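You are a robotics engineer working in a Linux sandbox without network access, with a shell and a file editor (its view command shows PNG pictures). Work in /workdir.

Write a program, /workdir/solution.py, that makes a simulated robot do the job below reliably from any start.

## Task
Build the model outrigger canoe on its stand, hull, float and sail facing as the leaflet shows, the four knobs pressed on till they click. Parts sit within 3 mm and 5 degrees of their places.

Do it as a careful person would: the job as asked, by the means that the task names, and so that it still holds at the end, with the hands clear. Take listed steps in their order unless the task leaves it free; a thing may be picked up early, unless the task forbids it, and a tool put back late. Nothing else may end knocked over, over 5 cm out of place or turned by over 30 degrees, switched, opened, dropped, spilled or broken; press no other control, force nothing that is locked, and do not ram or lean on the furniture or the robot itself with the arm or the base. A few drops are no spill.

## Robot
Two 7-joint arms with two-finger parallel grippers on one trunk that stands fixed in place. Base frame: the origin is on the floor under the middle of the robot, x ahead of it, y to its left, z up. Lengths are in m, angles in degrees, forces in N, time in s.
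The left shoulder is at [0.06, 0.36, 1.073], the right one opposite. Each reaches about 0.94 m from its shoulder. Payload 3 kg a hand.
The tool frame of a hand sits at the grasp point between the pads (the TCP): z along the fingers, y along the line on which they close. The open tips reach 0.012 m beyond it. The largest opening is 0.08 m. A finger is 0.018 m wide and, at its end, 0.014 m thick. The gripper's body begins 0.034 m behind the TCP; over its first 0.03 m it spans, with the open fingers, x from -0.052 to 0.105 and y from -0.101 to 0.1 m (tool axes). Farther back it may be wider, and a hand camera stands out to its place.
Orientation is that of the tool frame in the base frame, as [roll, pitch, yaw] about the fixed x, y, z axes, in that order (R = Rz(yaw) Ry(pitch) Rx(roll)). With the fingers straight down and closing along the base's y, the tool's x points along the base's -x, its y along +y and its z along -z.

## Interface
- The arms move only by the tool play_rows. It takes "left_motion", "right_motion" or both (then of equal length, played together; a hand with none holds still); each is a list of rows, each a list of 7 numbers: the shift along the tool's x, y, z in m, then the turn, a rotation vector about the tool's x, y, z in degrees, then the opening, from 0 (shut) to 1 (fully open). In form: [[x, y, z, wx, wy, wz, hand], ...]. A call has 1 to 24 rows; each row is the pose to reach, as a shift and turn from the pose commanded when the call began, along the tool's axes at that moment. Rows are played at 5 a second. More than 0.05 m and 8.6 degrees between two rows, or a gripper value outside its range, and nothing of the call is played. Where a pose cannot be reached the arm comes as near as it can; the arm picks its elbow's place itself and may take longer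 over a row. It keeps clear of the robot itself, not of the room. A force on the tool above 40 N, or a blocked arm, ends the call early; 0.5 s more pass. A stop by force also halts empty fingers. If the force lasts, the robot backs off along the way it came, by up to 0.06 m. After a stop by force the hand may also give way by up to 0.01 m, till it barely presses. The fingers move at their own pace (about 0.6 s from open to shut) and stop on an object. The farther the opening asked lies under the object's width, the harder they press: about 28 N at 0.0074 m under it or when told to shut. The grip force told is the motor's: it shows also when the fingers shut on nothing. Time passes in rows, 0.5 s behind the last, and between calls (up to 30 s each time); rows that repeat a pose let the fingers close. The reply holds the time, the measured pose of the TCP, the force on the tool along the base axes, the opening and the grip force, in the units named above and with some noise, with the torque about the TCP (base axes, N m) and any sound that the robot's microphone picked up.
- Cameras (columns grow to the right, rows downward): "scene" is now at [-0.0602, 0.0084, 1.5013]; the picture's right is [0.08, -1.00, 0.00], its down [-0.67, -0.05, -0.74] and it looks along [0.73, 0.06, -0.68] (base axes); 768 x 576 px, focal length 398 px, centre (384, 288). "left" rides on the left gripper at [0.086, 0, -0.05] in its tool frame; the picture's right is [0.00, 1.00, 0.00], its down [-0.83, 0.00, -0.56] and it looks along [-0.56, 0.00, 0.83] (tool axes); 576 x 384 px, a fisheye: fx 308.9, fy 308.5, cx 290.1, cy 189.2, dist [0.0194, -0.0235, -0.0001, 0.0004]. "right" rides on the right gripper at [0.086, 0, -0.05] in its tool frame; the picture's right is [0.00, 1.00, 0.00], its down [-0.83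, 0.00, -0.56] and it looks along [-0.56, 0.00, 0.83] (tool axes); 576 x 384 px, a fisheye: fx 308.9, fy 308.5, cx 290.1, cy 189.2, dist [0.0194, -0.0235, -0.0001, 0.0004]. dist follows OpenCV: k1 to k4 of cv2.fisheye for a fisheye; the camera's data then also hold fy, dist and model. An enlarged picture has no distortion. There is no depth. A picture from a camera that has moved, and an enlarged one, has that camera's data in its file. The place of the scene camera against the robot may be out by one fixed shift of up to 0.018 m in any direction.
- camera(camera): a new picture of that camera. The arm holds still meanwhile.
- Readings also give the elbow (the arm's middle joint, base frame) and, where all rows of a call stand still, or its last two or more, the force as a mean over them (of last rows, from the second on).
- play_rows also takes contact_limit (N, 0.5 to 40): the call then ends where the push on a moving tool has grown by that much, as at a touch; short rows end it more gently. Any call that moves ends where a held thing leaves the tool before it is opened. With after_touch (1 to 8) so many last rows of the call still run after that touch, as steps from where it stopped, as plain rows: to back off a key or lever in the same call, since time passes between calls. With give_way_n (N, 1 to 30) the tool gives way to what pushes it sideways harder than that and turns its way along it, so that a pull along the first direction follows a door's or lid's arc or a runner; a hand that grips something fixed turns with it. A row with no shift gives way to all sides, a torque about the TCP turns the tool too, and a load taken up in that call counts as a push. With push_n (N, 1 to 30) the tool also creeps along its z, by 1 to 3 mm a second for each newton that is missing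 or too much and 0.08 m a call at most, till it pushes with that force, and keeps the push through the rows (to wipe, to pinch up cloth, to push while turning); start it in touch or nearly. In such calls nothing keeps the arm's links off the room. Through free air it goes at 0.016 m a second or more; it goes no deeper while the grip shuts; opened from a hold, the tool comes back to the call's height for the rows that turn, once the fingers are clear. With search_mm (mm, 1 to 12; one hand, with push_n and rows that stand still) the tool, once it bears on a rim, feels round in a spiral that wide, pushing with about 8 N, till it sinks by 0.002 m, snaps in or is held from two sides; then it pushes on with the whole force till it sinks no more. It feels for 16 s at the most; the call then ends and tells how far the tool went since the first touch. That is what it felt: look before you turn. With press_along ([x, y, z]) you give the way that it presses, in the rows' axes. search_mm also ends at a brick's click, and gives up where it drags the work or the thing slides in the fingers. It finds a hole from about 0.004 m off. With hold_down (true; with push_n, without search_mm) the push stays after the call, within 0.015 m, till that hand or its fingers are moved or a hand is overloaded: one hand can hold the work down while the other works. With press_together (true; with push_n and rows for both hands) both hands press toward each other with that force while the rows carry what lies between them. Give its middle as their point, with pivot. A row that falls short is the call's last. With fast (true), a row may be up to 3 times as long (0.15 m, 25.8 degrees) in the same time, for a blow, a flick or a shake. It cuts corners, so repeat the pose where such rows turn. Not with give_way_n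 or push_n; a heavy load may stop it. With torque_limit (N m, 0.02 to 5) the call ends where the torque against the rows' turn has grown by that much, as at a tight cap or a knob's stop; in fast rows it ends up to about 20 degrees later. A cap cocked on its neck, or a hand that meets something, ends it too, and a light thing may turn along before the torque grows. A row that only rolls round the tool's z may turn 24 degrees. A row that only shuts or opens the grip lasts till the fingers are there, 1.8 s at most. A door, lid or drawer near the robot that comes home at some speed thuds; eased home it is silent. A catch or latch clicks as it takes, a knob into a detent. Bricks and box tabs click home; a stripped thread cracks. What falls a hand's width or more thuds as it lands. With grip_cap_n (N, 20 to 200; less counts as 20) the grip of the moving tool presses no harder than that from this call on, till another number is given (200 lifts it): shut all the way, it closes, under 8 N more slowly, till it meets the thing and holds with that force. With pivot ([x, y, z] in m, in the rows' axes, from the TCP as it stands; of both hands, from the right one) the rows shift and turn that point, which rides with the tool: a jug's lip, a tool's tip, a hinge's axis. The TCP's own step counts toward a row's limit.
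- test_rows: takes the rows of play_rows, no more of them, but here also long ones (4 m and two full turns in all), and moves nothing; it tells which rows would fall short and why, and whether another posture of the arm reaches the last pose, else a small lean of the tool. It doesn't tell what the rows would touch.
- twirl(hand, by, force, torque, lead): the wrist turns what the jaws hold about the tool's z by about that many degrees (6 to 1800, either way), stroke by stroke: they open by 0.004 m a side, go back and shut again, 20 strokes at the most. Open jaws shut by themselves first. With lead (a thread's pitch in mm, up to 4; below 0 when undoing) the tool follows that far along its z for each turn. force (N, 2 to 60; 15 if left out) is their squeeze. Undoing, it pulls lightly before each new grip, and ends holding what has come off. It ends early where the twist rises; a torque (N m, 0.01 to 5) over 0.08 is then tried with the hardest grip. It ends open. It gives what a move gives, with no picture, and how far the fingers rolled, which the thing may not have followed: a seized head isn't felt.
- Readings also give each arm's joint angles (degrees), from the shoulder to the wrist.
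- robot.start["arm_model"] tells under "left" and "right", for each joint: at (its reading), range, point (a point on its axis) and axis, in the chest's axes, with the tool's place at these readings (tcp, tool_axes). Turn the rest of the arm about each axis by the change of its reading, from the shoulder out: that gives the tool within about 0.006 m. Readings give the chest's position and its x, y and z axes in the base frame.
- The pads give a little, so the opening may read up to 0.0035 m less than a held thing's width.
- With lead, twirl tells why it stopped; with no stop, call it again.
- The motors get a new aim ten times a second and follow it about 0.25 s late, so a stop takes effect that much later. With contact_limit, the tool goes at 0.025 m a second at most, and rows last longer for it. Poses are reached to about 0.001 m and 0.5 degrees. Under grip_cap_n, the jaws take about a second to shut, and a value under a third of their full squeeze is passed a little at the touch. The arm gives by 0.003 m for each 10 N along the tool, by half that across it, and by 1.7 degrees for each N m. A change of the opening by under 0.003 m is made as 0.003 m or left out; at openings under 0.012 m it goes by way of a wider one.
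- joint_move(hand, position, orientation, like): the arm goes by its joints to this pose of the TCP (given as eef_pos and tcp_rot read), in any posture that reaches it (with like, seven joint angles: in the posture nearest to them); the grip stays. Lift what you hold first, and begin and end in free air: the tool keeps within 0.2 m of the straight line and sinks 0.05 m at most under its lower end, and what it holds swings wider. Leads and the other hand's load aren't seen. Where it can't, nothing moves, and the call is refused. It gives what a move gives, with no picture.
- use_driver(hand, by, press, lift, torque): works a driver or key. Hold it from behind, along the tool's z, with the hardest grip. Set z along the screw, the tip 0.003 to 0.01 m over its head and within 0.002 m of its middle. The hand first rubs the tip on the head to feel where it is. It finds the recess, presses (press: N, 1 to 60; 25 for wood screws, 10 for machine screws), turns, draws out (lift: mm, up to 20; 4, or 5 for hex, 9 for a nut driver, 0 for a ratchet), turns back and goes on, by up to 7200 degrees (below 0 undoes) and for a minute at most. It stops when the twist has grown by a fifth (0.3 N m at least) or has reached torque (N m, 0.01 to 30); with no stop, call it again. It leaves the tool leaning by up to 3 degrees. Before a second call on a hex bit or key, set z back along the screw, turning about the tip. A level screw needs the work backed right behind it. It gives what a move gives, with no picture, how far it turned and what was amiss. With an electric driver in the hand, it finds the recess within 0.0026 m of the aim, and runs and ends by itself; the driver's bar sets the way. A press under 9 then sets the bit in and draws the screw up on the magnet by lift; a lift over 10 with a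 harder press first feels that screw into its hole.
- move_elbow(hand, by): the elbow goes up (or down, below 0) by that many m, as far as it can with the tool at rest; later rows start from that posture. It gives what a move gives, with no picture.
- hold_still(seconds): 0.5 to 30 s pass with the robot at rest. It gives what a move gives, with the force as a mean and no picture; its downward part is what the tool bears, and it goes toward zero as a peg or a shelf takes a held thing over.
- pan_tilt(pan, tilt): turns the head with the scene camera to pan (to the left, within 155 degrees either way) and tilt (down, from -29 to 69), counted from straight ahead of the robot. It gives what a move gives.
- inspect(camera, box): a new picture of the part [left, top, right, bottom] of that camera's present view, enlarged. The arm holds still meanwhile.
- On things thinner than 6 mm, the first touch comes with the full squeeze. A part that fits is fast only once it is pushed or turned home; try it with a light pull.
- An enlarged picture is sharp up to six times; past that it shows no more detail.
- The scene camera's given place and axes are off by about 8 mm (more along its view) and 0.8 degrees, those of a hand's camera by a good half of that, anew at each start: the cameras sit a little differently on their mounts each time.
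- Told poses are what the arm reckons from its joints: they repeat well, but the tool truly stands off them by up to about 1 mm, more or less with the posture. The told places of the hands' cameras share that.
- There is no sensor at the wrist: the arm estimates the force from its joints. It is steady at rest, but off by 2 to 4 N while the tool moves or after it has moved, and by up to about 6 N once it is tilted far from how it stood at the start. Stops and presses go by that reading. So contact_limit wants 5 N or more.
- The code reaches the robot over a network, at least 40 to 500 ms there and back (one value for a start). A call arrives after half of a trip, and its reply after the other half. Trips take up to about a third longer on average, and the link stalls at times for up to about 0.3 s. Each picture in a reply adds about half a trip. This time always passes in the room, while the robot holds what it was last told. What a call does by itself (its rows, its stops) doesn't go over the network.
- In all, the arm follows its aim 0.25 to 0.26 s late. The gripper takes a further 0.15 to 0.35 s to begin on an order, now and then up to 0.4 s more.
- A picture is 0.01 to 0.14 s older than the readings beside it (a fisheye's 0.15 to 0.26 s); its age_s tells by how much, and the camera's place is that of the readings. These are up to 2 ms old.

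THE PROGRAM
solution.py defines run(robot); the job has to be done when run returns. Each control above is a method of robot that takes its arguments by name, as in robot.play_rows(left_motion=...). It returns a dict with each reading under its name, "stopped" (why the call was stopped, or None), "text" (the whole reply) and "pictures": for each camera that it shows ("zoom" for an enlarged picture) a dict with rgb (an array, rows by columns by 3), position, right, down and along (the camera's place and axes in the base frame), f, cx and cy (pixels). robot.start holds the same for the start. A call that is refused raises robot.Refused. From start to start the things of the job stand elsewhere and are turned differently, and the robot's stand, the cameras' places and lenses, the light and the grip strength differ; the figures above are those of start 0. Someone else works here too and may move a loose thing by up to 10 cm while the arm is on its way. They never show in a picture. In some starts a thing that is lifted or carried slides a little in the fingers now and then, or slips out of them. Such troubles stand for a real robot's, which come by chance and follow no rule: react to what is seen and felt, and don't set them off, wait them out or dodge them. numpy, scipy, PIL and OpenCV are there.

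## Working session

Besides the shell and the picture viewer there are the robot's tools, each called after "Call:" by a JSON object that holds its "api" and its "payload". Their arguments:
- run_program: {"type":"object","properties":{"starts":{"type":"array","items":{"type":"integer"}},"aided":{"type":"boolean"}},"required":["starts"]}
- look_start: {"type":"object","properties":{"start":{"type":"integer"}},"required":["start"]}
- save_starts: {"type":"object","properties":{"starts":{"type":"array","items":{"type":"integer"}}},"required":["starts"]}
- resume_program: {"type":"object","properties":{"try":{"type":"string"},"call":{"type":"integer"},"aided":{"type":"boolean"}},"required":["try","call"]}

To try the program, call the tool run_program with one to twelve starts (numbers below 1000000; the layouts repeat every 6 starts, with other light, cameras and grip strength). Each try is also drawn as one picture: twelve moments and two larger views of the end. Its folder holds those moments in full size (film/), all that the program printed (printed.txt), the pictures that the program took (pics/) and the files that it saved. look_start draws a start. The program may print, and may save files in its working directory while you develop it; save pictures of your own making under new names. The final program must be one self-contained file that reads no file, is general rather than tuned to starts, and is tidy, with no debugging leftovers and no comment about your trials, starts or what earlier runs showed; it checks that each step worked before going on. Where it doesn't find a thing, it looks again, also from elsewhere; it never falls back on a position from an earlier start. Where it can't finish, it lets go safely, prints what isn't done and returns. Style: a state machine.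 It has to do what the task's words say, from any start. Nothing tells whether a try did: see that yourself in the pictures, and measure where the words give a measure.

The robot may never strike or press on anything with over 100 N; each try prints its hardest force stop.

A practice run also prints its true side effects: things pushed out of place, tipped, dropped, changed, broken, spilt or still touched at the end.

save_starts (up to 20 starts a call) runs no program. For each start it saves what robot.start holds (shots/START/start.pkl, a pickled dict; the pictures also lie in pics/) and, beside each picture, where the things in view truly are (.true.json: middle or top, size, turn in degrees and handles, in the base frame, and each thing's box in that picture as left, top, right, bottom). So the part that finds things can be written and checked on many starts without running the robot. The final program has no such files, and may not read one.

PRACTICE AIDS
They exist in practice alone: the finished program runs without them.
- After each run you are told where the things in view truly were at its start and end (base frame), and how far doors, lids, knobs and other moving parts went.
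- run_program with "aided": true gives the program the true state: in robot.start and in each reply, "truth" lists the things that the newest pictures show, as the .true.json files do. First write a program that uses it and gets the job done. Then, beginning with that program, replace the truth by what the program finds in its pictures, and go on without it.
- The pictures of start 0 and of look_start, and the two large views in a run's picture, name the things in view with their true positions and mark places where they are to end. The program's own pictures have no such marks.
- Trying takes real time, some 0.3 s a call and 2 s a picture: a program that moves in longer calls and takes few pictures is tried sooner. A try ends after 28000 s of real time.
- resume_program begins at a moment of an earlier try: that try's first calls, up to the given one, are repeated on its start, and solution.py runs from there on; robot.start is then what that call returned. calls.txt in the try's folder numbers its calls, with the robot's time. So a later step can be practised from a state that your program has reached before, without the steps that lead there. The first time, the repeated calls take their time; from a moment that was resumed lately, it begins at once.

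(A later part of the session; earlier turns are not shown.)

```bash
cd /workdir; cat src/60_room.py
```

```text
# -------------------------------------------- the leaflet, the room and plans

@dataclass(eq=False)
class Step:
    """A part's place on its base, and how far it slides into that place."""
    name: str
    kind: str
    base: str
    place: tuple
    depth: float

    @property
    def joint(self):
        """The point of the part that has to meet its place first."""
        return np.array([-26 * MM * (self.kind == 'cover'), 0, 0])

    def goal(self, bases, twist=0.0):
        x, y, z, yaw = self.place
        pose = bases[self.base] @ flat(x * MM, y * MM, z * MM, yaw)
        if self.kind == 'boom':
            near, far = (carry(bases[kind], np.array([x, 0, z]) * MM) for kind in ('float', 'hull'))
            along = unit(far - near)
            across = unit(np.cross(pose[:3, 2], along))
            pose = frame((near + far) / 2, np.c_[along, across, np.cross(along, across)])
        return pose @ flat(0, 0, 0, twist)


ENDS = (('bow', 1), ('stern', -1))
STEPS = [Step('hull', 'hull', 'stand', (0, HULL_Y, CRADLE, 0), 6 * MM),
         Step('float', 'float', 'stand', (0, FLOAT_Y, CRADLE, 0), 6 * MM),
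         *(Step(f'{end} cover', 'cover', 'hull', (side * (PEG_X + 26), 0, DECK, 90 - 90 * side), 11 * MM)
           for end, side in ENDS),
         *(Step(f'{end} seat', 'seat', 'hull', (side * SEAT_X, 0, DECK - 10.5, 0), 10.5 * MM) for end, side in ENDS),
         *(Step(f'{end} boom', 'boom', 'hull', (side * PIN_X, -48, DECK, 90), 18 * MM) for end, side in ENDS),
         *(Step(f'{end} knob of the {base}', 'knob', base, (side * PIN_X, 0, DECK + 10, 0), 8 * MM)
           for base in ('hull', 'float') for end, side in ENDS),
         Step('sail', 'sail', 'hull', (STEP_X, 0, DECK - 25, 0), 25 * MM)]
KIT = dict(stand=1, hull=1, leaflet=1, holder=1, sail=1, float=1, cover=2, seat=2, boom=2, knob=4)
TWISTS = dict(seat=(0, 180), boom=(0, 180), knob=range(0, 360, 30))

# Where the tool point goes in a part's frame (mm), the tool's yaw there, the width it grips and how poor that is.
GRIPS = dict(
    stand=[((0, FLOAT_Y, 29.3), yaw, 33, 0) for yaw in (0, 180)],
    hull=[((x, 0, 38), yaw, 48, abs(x) / 10) for x in (0, -15, 15) for yaw in (0, 180)],
    float=[((x, 0, 21.5), yaw, 24, abs(x) / 30) for x in (0, -15, 15, 28, -78, -88) for yaw in (0, 180)],
    cover=[((40, 0, 34), 0, 8, 0), ((40, 0, 34), 180, 8, 4), ((-39, 0, 13.5), 0, 41, 3), ((-39, 0, 13.5), 180, 41, 3)],
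    seat=[((0, 0, 24), yaw, 48, 0) for yaw in (0, 180)] + [((0, 0, 20), yaw, 22, 2) for yaw in (90, 270)],
    boom=[((x, 0, 13.5), yaw, 14, abs(x) / 25) for x in range(-60, 61, 12) for yaw in (0, 180)],
    knob=[((0, 0, 13.5), yaw, 16, 0) for yaw in range(0, 360, 30)],
    sail=[((0, 0, 203), yaw, 12, 0) for yaw in range(0, 360, 30)])
TILTS = (0, 8, -8, 16, -16, 24, -24, 32, 40)

# Where a part that lies anyhow can be pinched (mm), the line on which the fingers close, the width and how poor that is.
X, Y, Z = np.eye(3)
PINCHES = dict(
    hull=[((x, 0, 39), Y, 48, abs(x) / 15) for x in (0, -15, 15, -30, 30)] + [((0, 0, 23), Z, 45.5, 0)]
    + [((side * x, 0, 55), X, width, 2) for x, width in ((PIN_X, 6), (PEG_X, 20)) for side in (-1, 1)],
    float=[((x, 0, 19), Y, 24, abs(x) / 40) for x in (0, -25, 25, -78, 78)]
    + [((x, 0, 19), turn('x', roll) @ Y, 23, 2) for x in (-78, 78) for roll in range(20, 180, 20)]
    + [((x, 0, z), X, width, cost) for x in (-PIN_X, PIN_X) for z, width, cost in ((42, 12, 0), (47, 12, 1), (58, 6, 3))],
    cover=[((40, 0, 32), Y, 8, 0), ((-39, 0, 6), Y, 41, 0), ((40, 0, 32), turn('y', 15) @ X, 13.5, 1),
           ((-42, 0, 6), Z, 11.4, 1), ((-4, -11, 6), Z, 11.4, 1), ((-4, 11, 6), Z, 11.4, 1)],
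    seat=[((0, 0, 14.5), Y, 48, 0), ((0, 0, 9), Z, 18.3, 0)] + [((0, y, 14.5), X, 22, 0) for y in (0, -15, 15)],
    boom=[((x, 0, 5), line, width, abs(x) / 40) for x in range(-60, 61, 20) for line, width in ((Y, 14), (Z, 9.7))],
    knob=[((0, 0, 6), turn('z', yaw) @ X, 16, 0) for yaw in range(0, 180, 15)] + [((0, 0, 7.5), Z, 15, 1)],
    sail=[((0, 0, 40), turn('z', yaw) @ X, 12, 0) for yaw in range(0, 180, 20)])
LEANS = np.array([frame(rotation=Rotation.from_rotvec((x, y, 0), degrees=True).as_matrix())
                  for x, y in itertools.product(range(-180, 181, 10), repeat=2) if np.hypot(x, y) <= 180])


def spare_to_grip(kind):
    return (20 if kind == 'sail' else 12) * MM


def spare_to_release(kind):
    return (20 if kind == 'sail' else 7) * MM


def grip_in_part(point, yaw, tilt):
    """A tilted tool keeps the fingertips' lowest corner as high as an upright one does."""
    pose = tool_pose(np.array(point) * MM, yaw, tilt)
    rise = 12 * (np.cos(tilt * DEG) - 1) + 9 * abs(np.sin(tilt * DEG))
    return shifted(pose, np.r_[-6 * pose[:2, 2], rise] * MM)


def grips_on(thing):
    """The grips on a thing, by number: (tool pose in the thing's frame, width, how poor it is)."""
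    if not thing.astray:
        return {number: (grip_in_part(point, yaw, tilt), width * MM, cost + abs(tilt) / 10)
                for number, ((point, yaw, width, cost), tilt) in enumerate(itertools.product(GRIPS[thing.kind], TILTS))}
    grips, up = {}, thing.pose[2, :3]
    ways = itertools.product(PINCHES[thing.kind], (-1, 1), range(0, 360, 8), (0, 3, 6))
    for number, ((point, line, width, cost), side, tilt, rise) in enumerate(ways):
        if abs(line @ up) < 0.5:
            across = unit(np.cross(line, (1, 2, 3)))
            along = across * np.cos(tilt * DEG) + np.cross(line, across) * np.sin(tilt * DEG)
            if along @ up < -0.6:
                grip = frame((point - 4 * along + rise * up) * MM, np.c_[np.cross(side * line, along), side * line, along])
                cost += 4 * abs(line @ up) + (1 + along @ up) + rise / 6
                if thing.kind != 'sail':
                    cost += ways_down(thing, inverse(grip), width * MM)[0][0]
                grips[number] = grip, width * MM, cost
    return grips


def ways_down(thing, in_tool, width):
    """(cost, pose over the origin) to let a load go in: the more upright and the less it falls, the better.

    The sail can't stand by itself, so it is laid down.
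    """
    boxes = gripper_boxes(width + spare_to_release(thing.kind))
    poses = LEANS[LEANS[:, 2, :3] @ in_tool[2, :3] < -0.17].copy()
    gripper = carry(inverse(in_tool), corners_of(boxes))
    gripper = ((gripper @ poses[:, 2, :3].T).min(1) - boxes[:, 6:]).min(0) - 0.3 * MM
    part = lowest(poses, thing.shape.extremes)
    poses[:, 2, 3] = -np.minimum(part, gripper)
    lean = np.arccos(poses[:, 2, 2].clip(-1, 1)) / DEG
    costs = np.abs(lean - 90 * (thing.kind == 'sail')) / 10 + (part + poses[:, 2, 3]) / (5 * MM)
    return [(costs[index], poses[index]) for index in np.argsort(costs)[:8]]


def corners_of(boxes):
    return np.stack([boxes[:, index] for index in itertools.product((0, 3), (1, 4), (2, 5))], 1)


def gripper_boxes(opening):
    """Rows of (low corner, high corner, room to leave) in the tool frame."""
    gap = opening / MM / 2
    boxes = [(-25, -102, -46, 25, 102, -34, 3), (-32, -102, -100, 32, 102, -45, 3), (-53, -19, -90, -25, 19, -43, 3),
             (68, -17, -80, 106, 17, -39, 3), (25, -17, -100, 70, 17, -52, 3), (-48, -48, -160, 48, 48, -100, 5)]
    for side in (-1, 1):
        for x, near, far, low, high, room in ((9, 0, 14.5, -6, 12, 0.7), (10.5, 8, 22, -15, -6, 1), (12, 3, 27, -34, -15, 2)):
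            y = sorted((side * (gap + near), side * (gap + far)))
            boxes.append((-x, y[0], low, x, y[1], high, room))
    return np.array(boxes) * MM


@dataclass(eq=False)
class Thing:
    """A thing is built in once it has a step; it is astray when it doesn't stand upright on the table."""
    kind: str
    pose: np.ndarray
    step: Step = None
    astray: bool = False

    @property
    def shape(self):
        return SHAPES[self.kind]

    @property
    def middle(self):
        return carry(self.pose, self.shape.middle)

    @property
    def corners(self):
        return carry(self.pose, self.shape.corners)

    @property
    def cloud(self):
        return carry(self.pose, self.shape.cloud)


def cloud_of(things):
    return np.concatenate([np.zeros((0, 3))] + [thing.cloud for thing in things])


def canoe(stand, steps):
    """The stand at this pose with what these steps build on it."""
    bases = dict(stand=stand)
    for step in STEPS[:2]:
        bases[step.kind] = step.goal(bases)
    return [Thing('stand', stand)] + [Thing(step.kind, step.goal(bases), step) for step in steps]


@dataclass
class Load:
    thing: Thing
    in_tool: np.ndarray
    width: float
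    pinched: bool

    def is_gone(self, width):
        return width < 2 * MM or width < 0.6 * self.width


@dataclass
class Plan:
    """Which hand takes a thing how, and which of the offered goals it serves."""
    hand: Hand
    grip: np.ndarray
    width: float
    goal: int
    cost: float
    choice: tuple


class Room:
    """The table with the things on it, and the room that they leave for the arms."""

    def __init__(self):
        self.things = []
        self.height, self.front, self.right, self.left = 0.74, None, -np.inf, None

    def all(self, kind):
        return [thing for thing in self.things if thing.kind == kind]

    def the(self, kind):
        if not self.all(kind):
            raise Lost(f'the {kind} is not in sight')
        return self.all(kind)[0]

    def missing(self):
        return [kind for kind, count in KIT.items() if len(self.all(kind)) < count]

    def forget(self, thing):
        """A loose thing that isn't where it was has to be found anew."""
        if thing in self.things and thing not in self.built():
            self.things.remove(thing)

    def to_do(self):
        return [step for step in STEPS if all(thing.step is not step for thing in self.things)]

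    def others(self, *things):
        return [thing for thing in self.things if thing not in things]

    def built(self):
        return [thing for thing in self.things if thing.step or thing.kind == 'stand']

    def loose(self):
        """The parts that are still to be fitted."""
        return [thing for thing in self.others(*self.built()) if thing.kind in GRIPS]

    def scene(self, *but):
        return [(thing.shape, thing.pose) for thing in self.others(*but)]

    def shift(self, thing, pose):
        """Give a thing a new pose; what is built on it goes along."""
        change = pose @ inverse(thing.pose)
        for other in self.others(thing):
            if other.step and (other.step.base == thing.kind or thing.kind == 'stand'):
                other.pose = change @ other.pose
        thing.pose = pose

    def riders(self):
        """The stand and all that would slide along with it."""
        back = inverse(self.the('stand').pose)
        return self.built() + [thing for thing in self.loose()
                               if np.all(np.abs(carry(back, thing.middle)[:2]) < SHAPES['stand'].high[:2])]

    def slid(self, place, *but):
        """The riders as they would stand with the stand at this place."""
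        change = place @ inverse(self.the('stand').pose)
        return [Thing(thing.kind, change @ thing.pose) for thing in self.riders() if thing not in but]

    def can_slide(self, place):
        """Whether the stand gets to this place without running into anything."""
        stand, points = self.the('stand').pose, cKDTree(np.r_[cloud_of(self.others(*self.riders())), [(9, 9, 9)]])
        gaps = [points.query(cloud_of(self.slid(between(stand, place, share))), distance_upper_bound=0.02)[0].min()
                for share in np.linspace(0, 1, 2 + int(apart(stand, place)[0] / 0.012))]
        return min(gaps) > min(gaps[0] - MM, 7 * MM)

    def is_clear(self, thing, *but):
        """Whether the thing has room where it is."""
        return cKDTree(thing.cloud).query(cloud_of(self.others(*but)), distance_upper_bound=0.03)[0].min() > 0.012

    def room_for(self, poses, boxes, points):
        """Per pose: the distance of these boxes from the table, the wall and the points, less the room to leave."""
        corners, rooms = corners_of(boxes), []
        for pose in poses:
            placed = carry(pose, corners)
            low, high = placed.min((0, 1)) - 0.02, placed.max((0, 1)) + 0.02
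            local = carry(inverse(pose), points[np.all((points > low) & (points < high), 1)])[:, None]
            gaps = np.maximum(np.maximum(boxes[:, :3] - local, local - boxes[:, 3:6]), 0)
            distance = np.minimum(np.sqrt(np.einsum('pbi,pbi->pb', gaps, gaps).min(0, initial=0.02 ** 2)),
                                  np.minimum(placed[..., 2].min(1) - self.height, low[1] - self.right))
            rooms.append(distance - boxes[:, 6])
        return np.array(rooms)

    def arm_fits(self, hand, poses, points):
        joints, reached = hand.arm.solve(np.array(poses))
        balls = hand.arm.balls(joints)
        bottom = balls[..., 2].min() - BALL
        if not reached.all() or bottom < self.height:
            return False
        tall = cKDTree(np.r_[points[points[:, 2] > bottom], [(9, 9, 9)]])
        return tall.query(balls, distance_upper_bound=0.1)[0].min() > BALL

    def approach(self, hand, pose, opening, points, height):
        """What it costs to come straight down on this pose; None where the arm can't."""
        poses = [raised(pose, rise) for rise in np.linspace(0, height, 4)]
        room = self.room_for(poses, gripper_boxes(opening), points)
        if room.min() < 0 or not self.arm_fits(hand, poses, points):
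            return None
        return 2 * max(0, 1 - room[:, :6].min() / (8 * MM))

    def plan(self, hands, thing, goals, depth=0.0, around=None, around_goal=None, keep=None):
        """The best way to take a thing to one of the goals (None: just to take it); keep is a plan to prefer."""
        around = self.others(thing) if around is None else around
        here, there = cloud_of(around + [thing]), cloud_of(around if around_goal is None else around_goal)
        grips, options = grips_on(thing), []
        numbers, tools = np.array(list(grips)), np.array([grip[0] for grip in grips.values()])
        for hand in hands if grips else []:
            picks, can_pick = hand.arm.solve(thing.pose @ tools)
            usable = np.flatnonzero(can_pick)
            for number, goal in enumerate(goals if len(usable) else []):
                places, can_place = hand.arm.solve((thing.pose if goal is None else goal) @ tools[usable])
                strain = (np.abs(picks[usable, 6]) + np.abs(places[:, 6])) / 4 + (places[:, 3] < 45 * DEG)
                for index, extra in zip(numbers[usable[can_place]], strain[can_place]):
                    kept = keep is not None and keep.choice == (hand.side, index, number)
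                    options.append((grips[index][2] + extra - 20 * kept, hand, index, number))
        best, taking = None, {}
        for cost, hand, index, number in sorted(options, key=lambda option: option[0]):
            if best and cost >= best.cost:
                break
            grip, width, _ = grips[index]
            if (hand, index) not in taking:
                opening = width + spare_to_grip(thing.kind)
                taking[hand, index] = self.approach(hand, thing.pose @ grip, opening, here, 0.045)
            extras = [taking[hand, index]]
            if extras[0] is not None and goals[number] is not None:
                opening = width + spare_to_release(thing.kind)
                extras.append(self.approach(hand, goals[number] @ grip, opening, there, depth + 0.03))
            if None not in extras and (best is None or cost + sum(extras) < best.cost):
                best = Plan(hand, grip, width, number, cost + sum(extras), (hand.side, index, number))
        return best

    def free_places(self, thing, around, rest=np.eye(4)):
        """Poses for a thing on the bare table: roomy, within easy reach and near by; the best first."""
        points = cloud_of(around)
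        low, tall = (cKDTree(np.r_[points[points[:, 2] > self.height + z, :2], [(9, 9)]]) for z in (-1, 0.045))
        grid = itertools.product(np.arange(self.front + 0.05, 0.8, 0.025),
                                 np.arange(self.right + 0.14, self.left - 0.1, 0.025), range(0, 360, 45))
        poses = np.array([flat(x, y, self.height, yaw) for x, y, yaw in grid]) @ rest
        marks = carry_each(poses, thing.shape.cloud[::max(1, len(thing.shape.cloud) // 60)])[..., :2]
        gap, headroom = (tree.query(marks, distance_upper_bound=cap)[0].min(1).clip(0, cap)
                         for tree, cap in ((low, 0.045), (tall, 0.11)))
        scores = gap + 0.3 * headroom - 0.1 * np.linalg.norm(poses[:, :2, 3] - thing.pose[:2, 3], axis=1)
        scores -= 0.1 * np.abs(poses[:, 0, 3] - 0.66) + 0.005 * np.abs(poses[:, 0, 0] * poses[:, 1, 0])
        usable = np.flatnonzero((gap > 0.015) & (marks[..., 0].min(1) > self.front + 0.02))
        return poses[usable[np.argsort(-scores[usable])]]

    def places_for_load(self, hand, places):
        """Those of the places to which the hand can take its load, one by one."""
        thing, in_tool = hand.load.thing, hand.load.in_tool
        points, opening = cloud_of(self.others(thing)), hand.width + spare_to_release(thing.kind)
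        for place in places[hand.arm.solve(places @ inverse(in_tool))[1]][:250] if len(places) else []:
            if self.approach(hand, raised(place, MM) @ inverse(in_tool), opening, points, 0.04) is not None:
                yield place

    def lookouts(self, hand, point, radius):
        """Tool poses from which the hand's camera sees a point closely from several sides."""
        points, poses = cloud_of(self.things), []
        for yaw in np.array([-120, -40, 40, 120]) + hand.arm.bearing(frame(point)) / DEG:
            options = (tool_pose(point, yaw, tilt) @ frame((-0.03, 0, -back - 0.6 * radius))
                       for back in (0.08, 0.13, 0.2) for tilt in (-10, 10, -30, 30))
            poses += itertools.islice((pose for pose in options if self.approach(hand, pose, FULL_OPENING, points, 0.02) == 0), 1)
        return poses

    def cruising_height(self, hand):
        """The tool passes over the loose parts even where they have been moved; a load stays as low as that allows."""
        if not hand.load:
            return self.height + 0.14
        thing = hand.load.thing
        tops = [other.corners[:, 2].max() for other in self.loose() if other is not thing and other.kind != 'sail']
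        return max(tops, default=self.height) + 0.012 + hand.pose[2, 3] - thing.corners[:, 2].min()

    def route(self, hand, target):
        """Waypoints to the target: up, across where there is room, and down."""
        load, boxes = hand.load, gripper_boxes(max(hand.width, hand.opening))
        points, level = cloud_of(self.others(load and load.thing)), self.cruising_height(hand)

        def free(way, margin):
            poses = way[:1] + [pose for a, b in zip(way, way[1:]) for pose in hand.arm.line(a, b, 0.02)]
            if self.room_for(poses, boxes, points).min() < margin:
                return False
            if load and margin > 0:
                box = np.r_[load.thing.shape.low, load.thing.shape.high, 0][None]
                if self.room_for(np.array(poses) @ load.in_tool, box, points).min() < margin:
                    return False
            return self.arm_fits(hand, poses[1:], points)

        def exits(end):
            ways = []
            for rise in (0, 0.02, 0.04, 0.065, 0.095, 0.14, 0.2, 0.27):
                top = raised(end, rise)
                if rise and not free([raised(end, 0.01), top], -2 * MM):
                    break
                backs = [shifted(top, (-pull, 0, pull / 2)) for pull in (0.08, 0.2) if top[0, 3] - pull > 0.4]
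                ways += [way for way in [[top, top]] + [[top, back] for back in backs] if free(way, 0.008)]
            return ways

        def cost(way):
            places = np.array([pose[:3, 3] for pose in [hand.pose] + way])
            low = np.maximum(0, level - places[2:4, 2]).sum()
            return np.linalg.norm(np.diff(places, axis=0), axis=1).sum() + 15 * low * apart(way[1], way[2])[0]

        ways = [out + back[::-1] + [target] for out, back in itertools.product(exits(hand.pose), exits(target))]
        for margin in (0.015, 0.008):
            for way in sorted(ways, key=cost):
                if free(way[1:3], margin):
                    return way
        raise Trouble(f'there is no free way for the {hand.side} hand')
```

```bash
cd /workdir; cat src/70_sight.py
```

```text
# ------------------------------------------------------------ finding things

ROUGH = dict(stand=(5, 2), hull=(5, 2), float=(6, 2), leaflet=(12, 3), sail=(4, 4))
FACES = [frame(rotation=turn(axis, degrees))
         for axis, degrees in (('x', 0), ('x', 90), ('x', -90), ('x', 180), ('y', 90), ('y', -90))]


def sight(view, thing, spread, scene):
    return locate(view, thing.shape, thing.pose, spread, scene)


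def convincing(fit):
    return fit.quality > 0.5 and fit.colour > 0.15 and fit.quality + fit.colour / 2 > 0.9


def rank(fit):
    return fit.merit + 0.5 * fit.colour + 0.1 * np.log(fit.points + 1)


def on_table(kind, mm=None, degrees=None):
    """How far a thing that stands on the table may be off after a rough look."""
    mm, degrees = ROUGH.get(kind, (4, 5)) if mm is None else (mm, degrees)
    lean, sag = (1.5, 1) if kind == 'sail' else (0.03, 0.05)
    return spread_of([mm, mm, sag], [lean, lean, degrees])


def anyhow(thing, mm):
    """How far a thing that lies anyhow may be off: it rolls most easily about its long axis."""
    shape, axes = thing.shape, thing.pose[:3, :3]
    variance = shape.cloud.var(0)
    degrees = np.minimum(mm * MM / np.sqrt(variance.sum() - variance) / DEG, 12)
    return spread_of(mm, degrees, axes, -axes @ shape.cloud.mean(0))


def leeway(thing, closely=False):
    if thing.astray:
        return anyhow(thing, 0.7 if closely else 1.5)
    return on_table(thing.kind, 1, 1) if closely else on_table(thing.kind)


class Poll:
    """What the colours in some views say on the pose of one more thing of a kind, upright or tumbled."""

    def __init__(self, room, views, kind, tumbled):
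        self.room, self.views, self.kind, self.tumbled = room, views, kind, tumbled
        self.shape, self.random = SHAPES[kind], np.random.default_rng(0)
        self.body, self.taken = self.shape.paint[0][1], cKDTree(np.r_[cloud_of(room.things), [(9, 9, 9)]])
        self.votes = [[self._votes(view, colour) for colour, _ in self.shape.paint] for view in views]

    def _votes(self, view, colour):
        """Known things have no say; where a thing may lie on them, only those of a like colour have none."""
        known = view.silhouette(self.room.scene(), ALIKE[colour] if self.tumbled else COLOURS)
        fringe = 3 + 2 * int(1.5 * MM * view.scale(view.onto_height(view.centre, self.room.height)[0]))
        blind = cv2.dilate(known | view.silhouette(view.covers), np.ones((fringe, fringe)))
        return colour_votes(view, colour, blind > 0)

    def on_top(self, points, margin=0.0):
        """Which points lie over the table top, in front of the leaflet or beside it."""
        room, (x, y) = self.room, points.T[:2]
        over = (x > room.front - margin) & (x < 1.1 + margin) & (y > room.right - margin) & (y < room.left + margin)
        for leaflet in room.all('leaflet'):
            local = carry(inverse(leaflet.pose), points)
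            over &= (local[:, 1] < margin - 0.1) | (np.abs(local[:, 0]) > 0.22)
        return over

    def possible(self, poses):
        """Which poses lie on the table and clear of known things. The leaflet and the stand face the robot."""
        room, middles = self.room, carry_each(poses, self.shape.middle[None])[:, 0]
        facing = (poses[:, 0, 1] > 0.6) | (self.kind not in ('leaflet', 'stand'))
        if self.kind == 'leaflet':
            return facing & self.on_top(middles, 0.02)
        x, _, z = carry_each(poses, self.shape.extremes[::1 + len(self.shape.extremes) // 24]).T
        clear = self.taken.query(middles, distance_upper_bound=0.02)[0] > (4 if self.tumbled else 12) * MM
        return (facing & clear & self.on_top(middles) & (x.max(0) < 1.12)
                & (x.min(0) > room.front - 0.04 - 0.06 * self.tumbled) & (z.min(0) > room.height - 3 * MM))

    def scores(self, poses):
        """The mean vote on each pose."""
        votes = [vote[view.at(view.project(carry_each(poses, points)))]
                 for view, votes in zip(self.views, self.votes) for (_, points), vote in zip(self.shape.paint, votes)]
        return np.concatenate(votes, 1).mean(1)

    def shaken(self, poses, size):
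        """The poses moved at random, so that their points move by about this size."""
        variance, free = self.body.var(0), self.tumbled
        shifts, turns = self.random.normal(size=(2, len(poses), 3))
        turns *= np.minimum(size / np.sqrt(variance.sum() - variance), 0.35)
        turns = np.einsum('nij,nj->ni', poses[:, :3, :3], turns) * (free, free, 1)
        shaken = poses.copy()
        shaken[:, :3, :3] = Rotation.from_rotvec(turns).as_matrix() @ poses[:, :3, :3]
        shaken[:, :3, 3] += size * shifts * (1, 1, free) + (poses - shaken)[:, :3, :3] @ self.body.mean(0)
        return shaken

    def trials(self, face, count):
        """Poses on this face that put some point of the shape on a pixel of its colour."""
        random, height, batches = self.random, self.room.height, [np.zeros((0, 4, 4))]
        for view, votes in zip(self.views, self.votes):
            seeds = np.argwhere(votes[0] > 0)[:, ::-1]
            seeds = seeds[self.on_top(view.onto_height(seeds, height), 0.6 if self.kind == 'leaflet' else 0.03)]
            if len(seeds) < 12:
                continue
            poses = np.tile(face, (count, 1, 1))
            poses[:, :3] = Rotation.from_rotvec(np.outer(random.uniform(0, 2 * np.pi, count), UP)).as_matrix() @ face[:3]
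            poses = self.shaken(poses, 6 * MM * self.tumbled)
            rise = 0.065 * self.tumbled * random.random(count) ** 3
            poses[:, 2, 3] += height + rise - lowest(poses, self.shape.extremes)
            points = np.einsum('nij,nj->ni', poses[:, :3, :3], random.choice(self.body, count)) + poses[:, :3, 3]
            poses[:, :2, 3] += (view.onto_height(random.choice(seeds, count), points[:, 2:]) - points)[:, :2]
            batches.append(poses)
        return np.concatenate(batches)

    def spot(self, face, count):
        """The best few (score, pose) on about this face, by ever finer random trials."""
        poses, radius = self.trials(face, 11000 // len(self.views)), self.shape.radius
        sizes = np.geomspace(0.12 * radius, 0.5 * MM, 8) if self.tumbled else np.array([0.12, 0.06, 0.03]) * radius
        for size in [*sizes, 0]:
            poses = poses[self.possible(poses)]
            scores, best = self.scores(poses), []
            marks, left = carry_each(poses, self.body[:8]).reshape(-1, 24), scores.copy()
            while len(best) < (count if not size else 8 if self.tumbled else 24) and left.max(initial=0) > 0:
                best.append(left.argmax())
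                left[np.abs(marks - marks[best[-1]]).mean(1) < 0.08 * radius] = 0
            if not size or not best:
                return list(zip(scores[best], poses[best]))
            poses = np.r_[poses[best], self.shaken(np.repeat(poses[best], 2400 // len(best), 0), size)]

    def spots(self, count=3):
        """Rough poses on all the faces on which the thing may rest, the best first."""
        faces = [face for face in FACES if np.ptp(self.shape.corners @ face[2, :3]) < 0.1] if self.tumbled else FACES[:1]
        spots = [spot for face in faces for spot in self.spot(face, count)]
        return [pose for _, pose in sorted(spots, key=lambda spot: -spot[0])]


def search(room, view, kind):
    """The best match in the view for one more upright thing of this kind, or None."""
    if kind == 'sail':
        poses = [holder.pose @ flat(0, 0, 7.5 * MM, yaw) for holder in room.all('holder') for yaw in (0, 90, 180, 270)]
    else:
        poses = Poll(room, [view], kind, tumbled=False).spots()
    if kind == 'hull':
        poses += [pose @ flat(0, 0, 0, 180) for pose in poses]
    spread = on_table(kind) if kind == 'sail' else on_table(kind, 3 + 30 * SHAPES[kind].radius, 5)
    fits = [sight(view, Thing(kind, pose), spread, room.scene()) for pose in poses]
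    fits = [fit for fit in fits if convincing(fit) or (kind == 'leaflet' and fit.colour > 0.4)]
    return max(fits, key=rank, default=None)


def take_stock(room, views, kinds):
    """Add to the room those missing things of these kinds that the views show upright."""
    for kind in kinds:
        while kind in room.missing():
            fits = [fit for fit in (search(room, view, kind) for view in views) if fit]
            if not fits:
                break
            room.things.append(Thing(kind, max(fits, key=rank).pose))


def confirm(room, views):
    """Follow the stand if it has been moved, and forget the things that the views show to be gone."""
    stand = room.the('stand')
    for mm, degrees in ((5, 2), (15, 5), (45, 12)):
        fit = max((sight(view, stand, on_table('stand', mm, degrees), room.scene(stand)) for view in views), key=rank)
        if convincing(fit):
            if apart(fit.pose, stand.pose)[0] > 4 * MM:
                room.shift(stand, fit.pose)
            break
    for thing in room.others(*room.built(), *room.all('leaflet')):
        scene, points = room.scene(thing), carry(thing.pose, thing.shape.paint[0][1])
        clear = [view for view in views if np.mean(view.inside(view.project(points)) & ~view.hidden(points, scene)) > 0.6]
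        if clear and not any(convincing(sight(view, thing, leeway(thing), scene)) for view in clear):
            room.things.remove(thing)


def leads(room, views, kind):
    """A few points at which the views suggest a missing part."""
    fits = sorted(filter(None, (search(room, view, kind) for view in views)), key=rank, reverse=True)
    poses = [fit.pose for fit in fits] + Poll(room, views, kind, tumbled=True).spots()
    points = []
    for point in (carry(pose, SHAPES[kind].middle) for pose in poses):
        if all(np.linalg.norm((point - other)[:2]) > 0.03 + SHAPES[kind].radius / 2 for other in points):
            points.append(point)
    return points[:2]


def recognise(room, views, kind):
    """The part of this kind that close views from several sides show, however it lies; or None."""
    shape, scene, fits = SHAPES[kind], room.scene(), []
    for tumbled in (False, True)[kind == 'sail':]:
        for pose in Poll(room, views, kind, tumbled).spots(2):
            for _ in range(2):
                spread = anyhow(Thing(kind, pose), 2) if tumbled else on_table(kind)
                fit = refine([(view, shape) for view in views], pose, pose, spread, scene)
                pose = fit.pose
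            fit.colour = np.mean([colour_match(view, shape, pose, scene) for view in views])
            fits.append((fit.merit + 0.03 * (not tumbled), fit))
    merit, fit = max(fits, key=lambda pair: pair[0], default=(0, None))
    if merit < 0.62:
        return None
    if kind == 'boom' and fit.pose[2, 2] < 0:
        fit.pose = fit.pose @ frame(2 * shape.middle, turn('x', 180))
    if lean_of(fit.pose) < 3 and abs(fit.pose[2, 3] - room.height) < 2 * MM and kind != 'sail':
        return Thing(kind, flat(*fit.pose[:2, 3], room.height, yaw_of(fit.pose)))
    return Thing(kind, fit.pose, astray=True)


def measure_table(room, views):
    """The edges of the table top. The wall stands at its right edge."""
    points = []
    for view in views:
        top = (view.colours['table'] & (view.silhouette(view.covers) == 0)).astype(np.uint8)
        count, labels = cv2.connectedComponents(cv2.morphologyEx(top, cv2.MORPH_OPEN, np.ones((9, 9))))
        patches = [np.argwhere(labels == label)[::5, ::-1] for label in range(1, count)]
        patches = [view.onto_height(patch, room.height) for patch in patches if len(patch) > 1000]
        points += [patch for patch in patches if 0.55 < np.median(patch[:, 0]) < 1.0]
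    if not points:
        raise Lost('the table is not in sight')
    points = np.concatenate(points)
    points = points[points[:, 0] < 1.0]
    strips = [[points[np.rint(points[:, axis] / 0.02) == number, 1 - axis] for number in numbers]
              for axis, numbers in ((1, range(-20, 28)), (0, range(29, 45)))]
    along, across = (np.array([(strip.min(), strip.max()) for strip in group if len(strip)]) for group in strips)
    room.front, (room.right, room.left) = np.percentile(along[:, 0], 60), np.median(across, 0)
```

```bash
cd /workdir; sed -n 1,330p src/80_job.py
```

```text
# --------------------------------------------------------- the state machine

REST = dict(left=(0.45, 0.55, 1.05), right=(0.42, -0.36, 1.05))
OVERVIEWS = [dict(left=(0.55, 0.29, 1.12), right=(0.53, -0.16, 1.13)),
             dict(left=(0.66, 0.42, 1.1), right=(0.62, -0.02, 1.12)),
             dict(left=(0.62, 0.12, 1.1), right=(0.6, -0.34, 1.12))]
HALVES = dict(left=(-0.12, 0.62), right=(-0.52, 0.25))
HOVER, ENTRY = 2.5 * MM, 4 * MM
TIGHT = ('cover', 'seat', 'sail')
PROBES = [(0, 0), (0, 0), (-1, 0), (1, 0), (0, 1), (0, -1), (-2, 0), (2, 0)]
PRESS_LIMIT = 35
PATIENCE, TROUBLE, DETOUR = 40, 3, 1


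def say(*words):
    print(*words, flush=True)


class Skills:
    """Moving and looking, as the states need them."""

    def __init__(self, robot):
        readings = dict(robot.start)
        self.hands = {side: Hand(robot, side, readings) for side in ('left', 'right')}
        self.room = Room()

    def other(self, hand):
        return self.hands['left' if hand.side == 'right' else 'right']

    def free_hands(self):
        return [hand for hand in self.hands.values() if not hand.load]

    def travel(self, hand, target):
        self.rest(self.other(hand))
        hand.move(*self.room.route(hand, target), stride=0.02 if hand.load else 0.04, roomy=True)

    def rest(self, hand):
        if not hand.load and apart(hand.pose, tool_pose(REST[hand.side]))[0] > 0.02:
            hand.move(*self.room.route(hand, tool_pose(REST[hand.side])), stride=0.04, roomy=True)

    def grasp(self, thing, make_plan):
        """Look at the thing from close by and grip it; the plan is checked anew for the pose that is seen."""
        plan = make_plan(None)
        for _ in range(3):
            if plan is None:
                break
            hand = plan.hand
            hand.opening = plan.width + spare_to_grip(thing.kind)
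            self.travel(hand, raised(thing.pose @ plan.grip, 0.045))
            self.find(hand.look(thing.corners, 0.15), thing, leeway(thing))
            former, plan = plan, make_plan(plan)
            if plan and plan.choice == former.choice:
                self.close_in(thing, plan)
                return plan
        raise Trouble(f'no grip on the {thing.kind} holds up at a closer look')

    def close_in(self, thing, plan):
        hand = plan.hand
        hand.move(raised(thing.pose @ plan.grip, 0.025))
        self.find(hand.look(thing.corners, 0.12), thing, leeway(thing, closely=True))
        hand.move(raised(thing.pose @ plan.grip, 0.012), stride=0.012)
        hand.move(thing.pose @ plan.grip, stride=0.006)
        seen = inverse(hand.pose) @ thing.pose
        hand.grip(0)
        if not max(plan.width - 6 * MM, 2.5 * MM) < hand.width < plan.width + (6 if thing.astray else 2) * MM:
            self.room.forget(thing)
            raise Lost(f'the fingers shut on {hand.width / MM:.0f} mm, not on the {thing.kind}')
        in_tool = inverse(plan.grip)
        in_tool[[0, 2], 3] = seen[[0, 2], 3]
        hand.load = Load(thing, in_tool, hand.width, thing.astray)

    def lift(self, hand):
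        """Draw the load up, the sail along its mast, and see how it hangs in the fingers."""
        thing = hand.load.thing
        upright_sail = thing.kind == 'sail' and not thing.astray
        hand.move(shifted(hand.pose, thing.pose[:3, 2] * 0.04 if upright_sail else UP * 0.02), stride=0.008)
        self.find_load(hand.look(thing.corners, 0.2), hand)

    def release(self, hand, kind, way_out):
        hand.load = None
        hand.grip(hand.width + MM + spare_to_release(kind))
        hand.move(shifted(hand.pose, way_out), stride=0.01)

    def set_down(self, hand, places):
        """Lower the load on the first of the places that the hand can serve, and let go."""
        thing, place = hand.load.thing, None
        for batch in places:
            place = next(self.room.places_for_load(hand, batch), None)
            if place is not None:
                break
        else:
            raise Trouble(f'there is no free place for the {thing.kind}')
        self.travel(hand, raised(place, 0.02) @ inverse(hand.load.in_tool))
        with suppress(Lost):
            self.find_load(hand.look(thing.corners, 0.2), hand)
        hand.move(raised(place, 0.008) @ inverse(hand.load.in_tool), stride=0.006)
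        hand.touch_down(thing.pose[2, 3] - place[2, 3])
        self.release(hand, thing.kind, UP * 0.04)
        thing.pose = place

    def overview(self, places):
        """A wide view of its half of the table from each hand."""
        views = []
        for side, hand in self.hands.items():
            hand.opening = 0.0
            self.travel(hand, tool_pose(places[side], tilt=-18))
            hand.grip(0)
            views.append(hand.look([(x, y, self.room.height) for x in (0.5, 1.0) for y in HALVES[side]], 0))
        return views

    def examine(self, kind, point):
        """Look at a point closely from several sides; a part of this kind that lies there joins the room."""
        room, radius, views = self.room, SHAPES[kind].radius, []
        hand, poses = max(((hand, room.lookouts(hand, point, radius)) for hand in self.free_hands()),
                          key=lambda pair: len(pair[1]) - np.linalg.norm(pair[0].pose[:3, 3] - point))
        around = point + np.array(list(itertools.product((-1, 1), (-1, 1), (0,)))) * (0.03 + 0.8 * radius)
        for pose in poses:
            hand.opening = FULL_OPENING
            self.travel(hand, pose)
            views.append(hand.look(around, 0.0, detail=2.5))
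        thing = recognise(room, views, kind) if len(views) > 1 else None
        room.things += [thing] if thing else []
        return thing

    def find(self, view, thing, spread):
        """Update a thing's pose from the view; it has to be about where it is expected."""
        room = self.room
        if thing.kind == 'stand' or (thing.step and thing.step.base == 'stand'):
            level = room.height + CRADLE * MM * (thing.kind != 'stand')
            room.shift(thing, flat(*thing.pose[:2, 3], level, yaw_of(thing.pose)))
        fit = sight(view, thing, spread, room.scene(thing))
        if fit.merit < (0.4 if thing in room.built() else 0.58):
            room.forget(thing)
            raise Lost(f'the {thing.kind} is not where it was')
        room.shift(thing, fit.pose)
        return fit

    def find_load(self, view, hand):
        """Update how the load lies in the fingers: it slides along the pads and swings between them."""
        thing, axes = hand.load.thing, hand.pose[:3, :3]
        lever, scene = thing.pose[:3, 3] - hand.pose[:3, 3], self.room.scene(thing)
        fit = sight(view, thing, spread_of((1, 0.4, 1), (0.6, 1.5, 1), axes, lever), scene)
        for enough, mm, degrees in ((0.8, (5, 0.7, 7), (2, 10, 3)), (0.6, (5, 1.5, 7), (8, 20, 8))):
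            if min(fit.quality, fit.proof) < enough:
                slid = sight(view, thing, spread_of(mm, degrees, axes, lever), scene)
                fit = slid if slid.merit > fit.merit + 0.05 else fit
        self.accept_load(fit, hand)

    def accept_load(self, fit, hand):
        if fit.merit < 0.62:
            raise Lost(f'the {hand.load.thing.kind} is not seen in the fingers')
        hand.load.thing.pose, hand.load.in_tool = fit.pose, inverse(hand.pose) @ fit.pose


class Planner(Skills):
    """What to take next, where to put what is in the way, and where to slide the stand."""

    def __init__(self, robot):
        super().__init__(robot)
        self.step = self.stand_home = self.work_place = None

    def stand_is_away(self):
        return apart(self.room.the('stand').pose, self.work_place)[0] > 0.02

    def track(self):
        """The stand all along its way to the work place, and the whole canoe there."""
        stand = self.room.the('stand').pose
        if not self.stand_is_away():
            return canoe(stand, STEPS)
        way = [Thing('stand', between(stand, self.work_place, share)) for share in (0, 0.3, 0.6)]
        return way + canoe(self.work_place, STEPS)

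    def plan_step(self, thing, step, without=(), keep=None):
        """A plan for the step with this thing, among the things as they will stand when its turn comes."""
        room, earlier, away = self.room, STEPS[:STEPS.index(step)], self.stand_is_away()
        if thing.astray:
            return None
        built = room.built()
        if away or step is not self.step:
            built = canoe(self.work_place if away else room.the('stand').pose, earlier)
        gone = {other.kind for other in earlier + [step]} if step is not self.step else ()
        rest = [other for other in room.others(thing, *room.built(), *without) if other.kind not in gone]
        bases = {other.kind: other.pose for other in built}
        goals = [step.goal(bases, twist) for twist in TWISTS.get(step.kind, (0,))]
        if step.kind == 'hull' and away:
            return room.plan([self.hands['right']], thing, goals, step.depth, room.built() + rest, built + rest, keep)
        return room.plan(self.free_hands(), thing, goals, step.depth, built + rest, keep=keep)

    def next_step_for(self, thing):
        return next(step for step in self.room.to_do() if step.kind == thing.kind)

    def in_the_way(self, thing):
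        """Whether the stand would run into the thing, or the canoe would shut it in."""
        gap = cKDTree(cloud_of(self.track())).query(thing.cloud, distance_upper_bound=0.15)[0].min()
        return gap < 0.012 or (gap < 0.15 and self.plan_step(thing, self.next_step_for(thing)) is None)

    def free_places(self, thing, rest=np.eye(4)):
        return self.room.free_places(thing, self.room.others(thing) + self.track(), rest)

    def spare_places(self, thing):
        """A free place to which the thing can be taken, and from which it can be fitted; or none."""
        room, hands = self.room, self.free_hands()
        if room.plan(hands, thing, [None]) is None:
            return []
        if thing.astray:
            return [None]
        places = (place for place in self.free_places(thing)[:60] if room.plan(hands, thing, [place])
                  and self.plan_step(Thing(thing.kind, place), self.next_step_for(thing), [thing]))
        return list(itertools.islice(places, 1))

    def places_to_let_go(self, hand):
        """Batches of poses for the load, from the most upright that the grip allows on."""
        for _, rest in ways_down(hand.load.thing, hand.load.in_tool, hand.width):
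            yield self.free_places(hand.load.thing, rest)

    def neighbours(self, thing):
        """The loose parts that keep the hands off this one."""
        room, hands = self.room, self.free_hands()
        near = [other for other in room.loose() if other is not thing and other.kind != 'sail'
                and np.linalg.norm(other.middle - thing.middle) < 0.13 + other.shape.radius + thing.shape.radius]
        return near if room.plan(hands, thing, [None], around=room.others(thing, *near)) else []

    def handle(self):
        """The stand is slid by the float, or by its cradle while that is empty."""
        return next((thing for thing in self.room.built() if thing.kind == 'float'), self.room.the('stand'))

    def plan_slide(self, place, keep=None):
        room, handle = self.room, self.handle()
        goal = place @ inverse(room.the('stand').pose) @ handle.pose
        around = room.slid(place, handle) + room.others(*room.riders())
        return room.plan(self.free_hands(), handle, [goal], around_goal=around, keep=keep)

    def stand_places(self, thing):
        """A place near by to which the stand can be slid, so that the thing is no longer shut in; or none."""
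        room = self.room
        shifts = sorted(itertools.product((0, -0.015, 0.03, 0.06), (0, -0.04, 0.04, -0.08, 0.08), [0]), key=np.linalg.norm)
        for place in (shifted(room.the('stand').pose, shift) for shift in shifts[1:] if thing not in room.riders()):
            around = room.slid(place) + room.others(thing, *room.riders())
            if room.can_slide(place) and room.plan(self.free_hands(), thing, [None], around=around):
                if self.plan_slide(place):
                    return [place]
        return []


class Job(Planner):
    """Each state is a method that returns the next state."""

    def __init__(self, robot):
        super().__init__(robot)
        self.hand = self.thing = self.place = None
        self.twist = self.attempt = 0
        self.patience, self.unsure, self.doubts = PATIENCE, False, []

    def run(self):
        state = self.calibrate
        while state:
            try:
                state = state() if self.patience > 0 else self.give_up()
            except (Trouble, ValueError) as trouble:
                say('Trouble:', trouble)
                self.patience -= TROUBLE
                state = self.recover

    # ---- the joint that is being made

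    def goal(self):
        return self.step.goal({thing.kind: thing.pose for thing in self.room.built()}, self.twist)

    def miss(self):
        """How far the load's joint is off its place, along the axes of the room."""
        return carry(self.thing.pose, self.step.joint) - carry(self.goal(), self.step.joint)

    def look_at_joint(self, mm, lean=0.25):
        """Update the poses of the load and of its base from one picture."""
        hand, step = self.hand, self.step
        around = np.array(list(itertools.product((-1, 1), repeat=3))) * (0.09, 0.09, 0)
        joint = carry(self.goal(), step.joint)
        if step.kind == 'sail':
            return self.look_at_foot(joint + UP * step.depth, mm)
        view = hand.look(np.r_[self.thing.corners, joint + around])
        self.find_load(view, hand)
        for kind in {'boom': ('hull', 'float'), 'hull': ()}.get(step.kind, (step.base,)):
            give = 0.15 if kind == 'stand' else lean
            self.find(view, self.room.the(kind), spread_of([mm, mm, 0.3 + give], [give, give, mm / 2]))

    def look_at_foot(self, hole, mm):
        """The mast's foot hangs far below the camera, so it takes a much enlarged picture."""
        hand, sail, hull = self.hand, self.thing, self.room.the('hull')
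        self.find_load(hand.look(sail.corners), hand)
        view = hand.look([hole, sail.pose[:3, 3]], 0.16, detail=5)
        self.find(view, hull, on_table('hull', mm, 0.2))
        spread = spread_of(0.2, (0.3, 0.3, 0.7), lever=sail.pose[:3, 3] - hand.pose[:3, 3])
        self.accept_load(sight(view, Thing('foot', sail.pose), spread, self.room.scene(sail)), hand)

    def in_place(self, thing):
        distance, angle = apart(thing.pose, self.goal())
        return distance < 3.5 * MM and (lean_of(thing.pose) if thing.kind == 'knob' else angle) < 3.5

    # ---- states: finding things

    def calibrate(self):
        for side, hand in self.hands.items():
            for places in OVERVIEWS:
                if hand.trust < 0.65:
                    hand.move(tool_pose(places[side]), stride=0.04, roomy=True)
                    hand.calibrate()
        return self.survey

    def survey(self):
        """Find the table and all that stands on it, from further places where something is missing."""
        room = self.room
        for places in OVERVIEWS:
            views = self.overview(places)
            if room.front is None:
                for hand, view in zip(self.hands.values(), views):
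                    top = itertools.product(np.linspace(0.56, 0.95, 40), np.linspace(*HALVES[hand.side], 70), [room.height])
                    hand.balance = view.balance = view.tint_at(np.array(list(top)))
                measure_table(room, views)
            take_stock(room, views, KIT)
            if not room.missing():
                break
        self.stand_home = room.the('stand').pose
        self.work_place = flat(room.front + 0.1, self.stand_home[1, 3], room.height, -90)
        return self.review if room.missing() else self.choose

    def review(self):
        """See what is still where it was, and look closely wherever a missing part may lie."""
        room, self.unsure = self.room, False
        for places in OVERVIEWS:
            views = self.overview(places)
```

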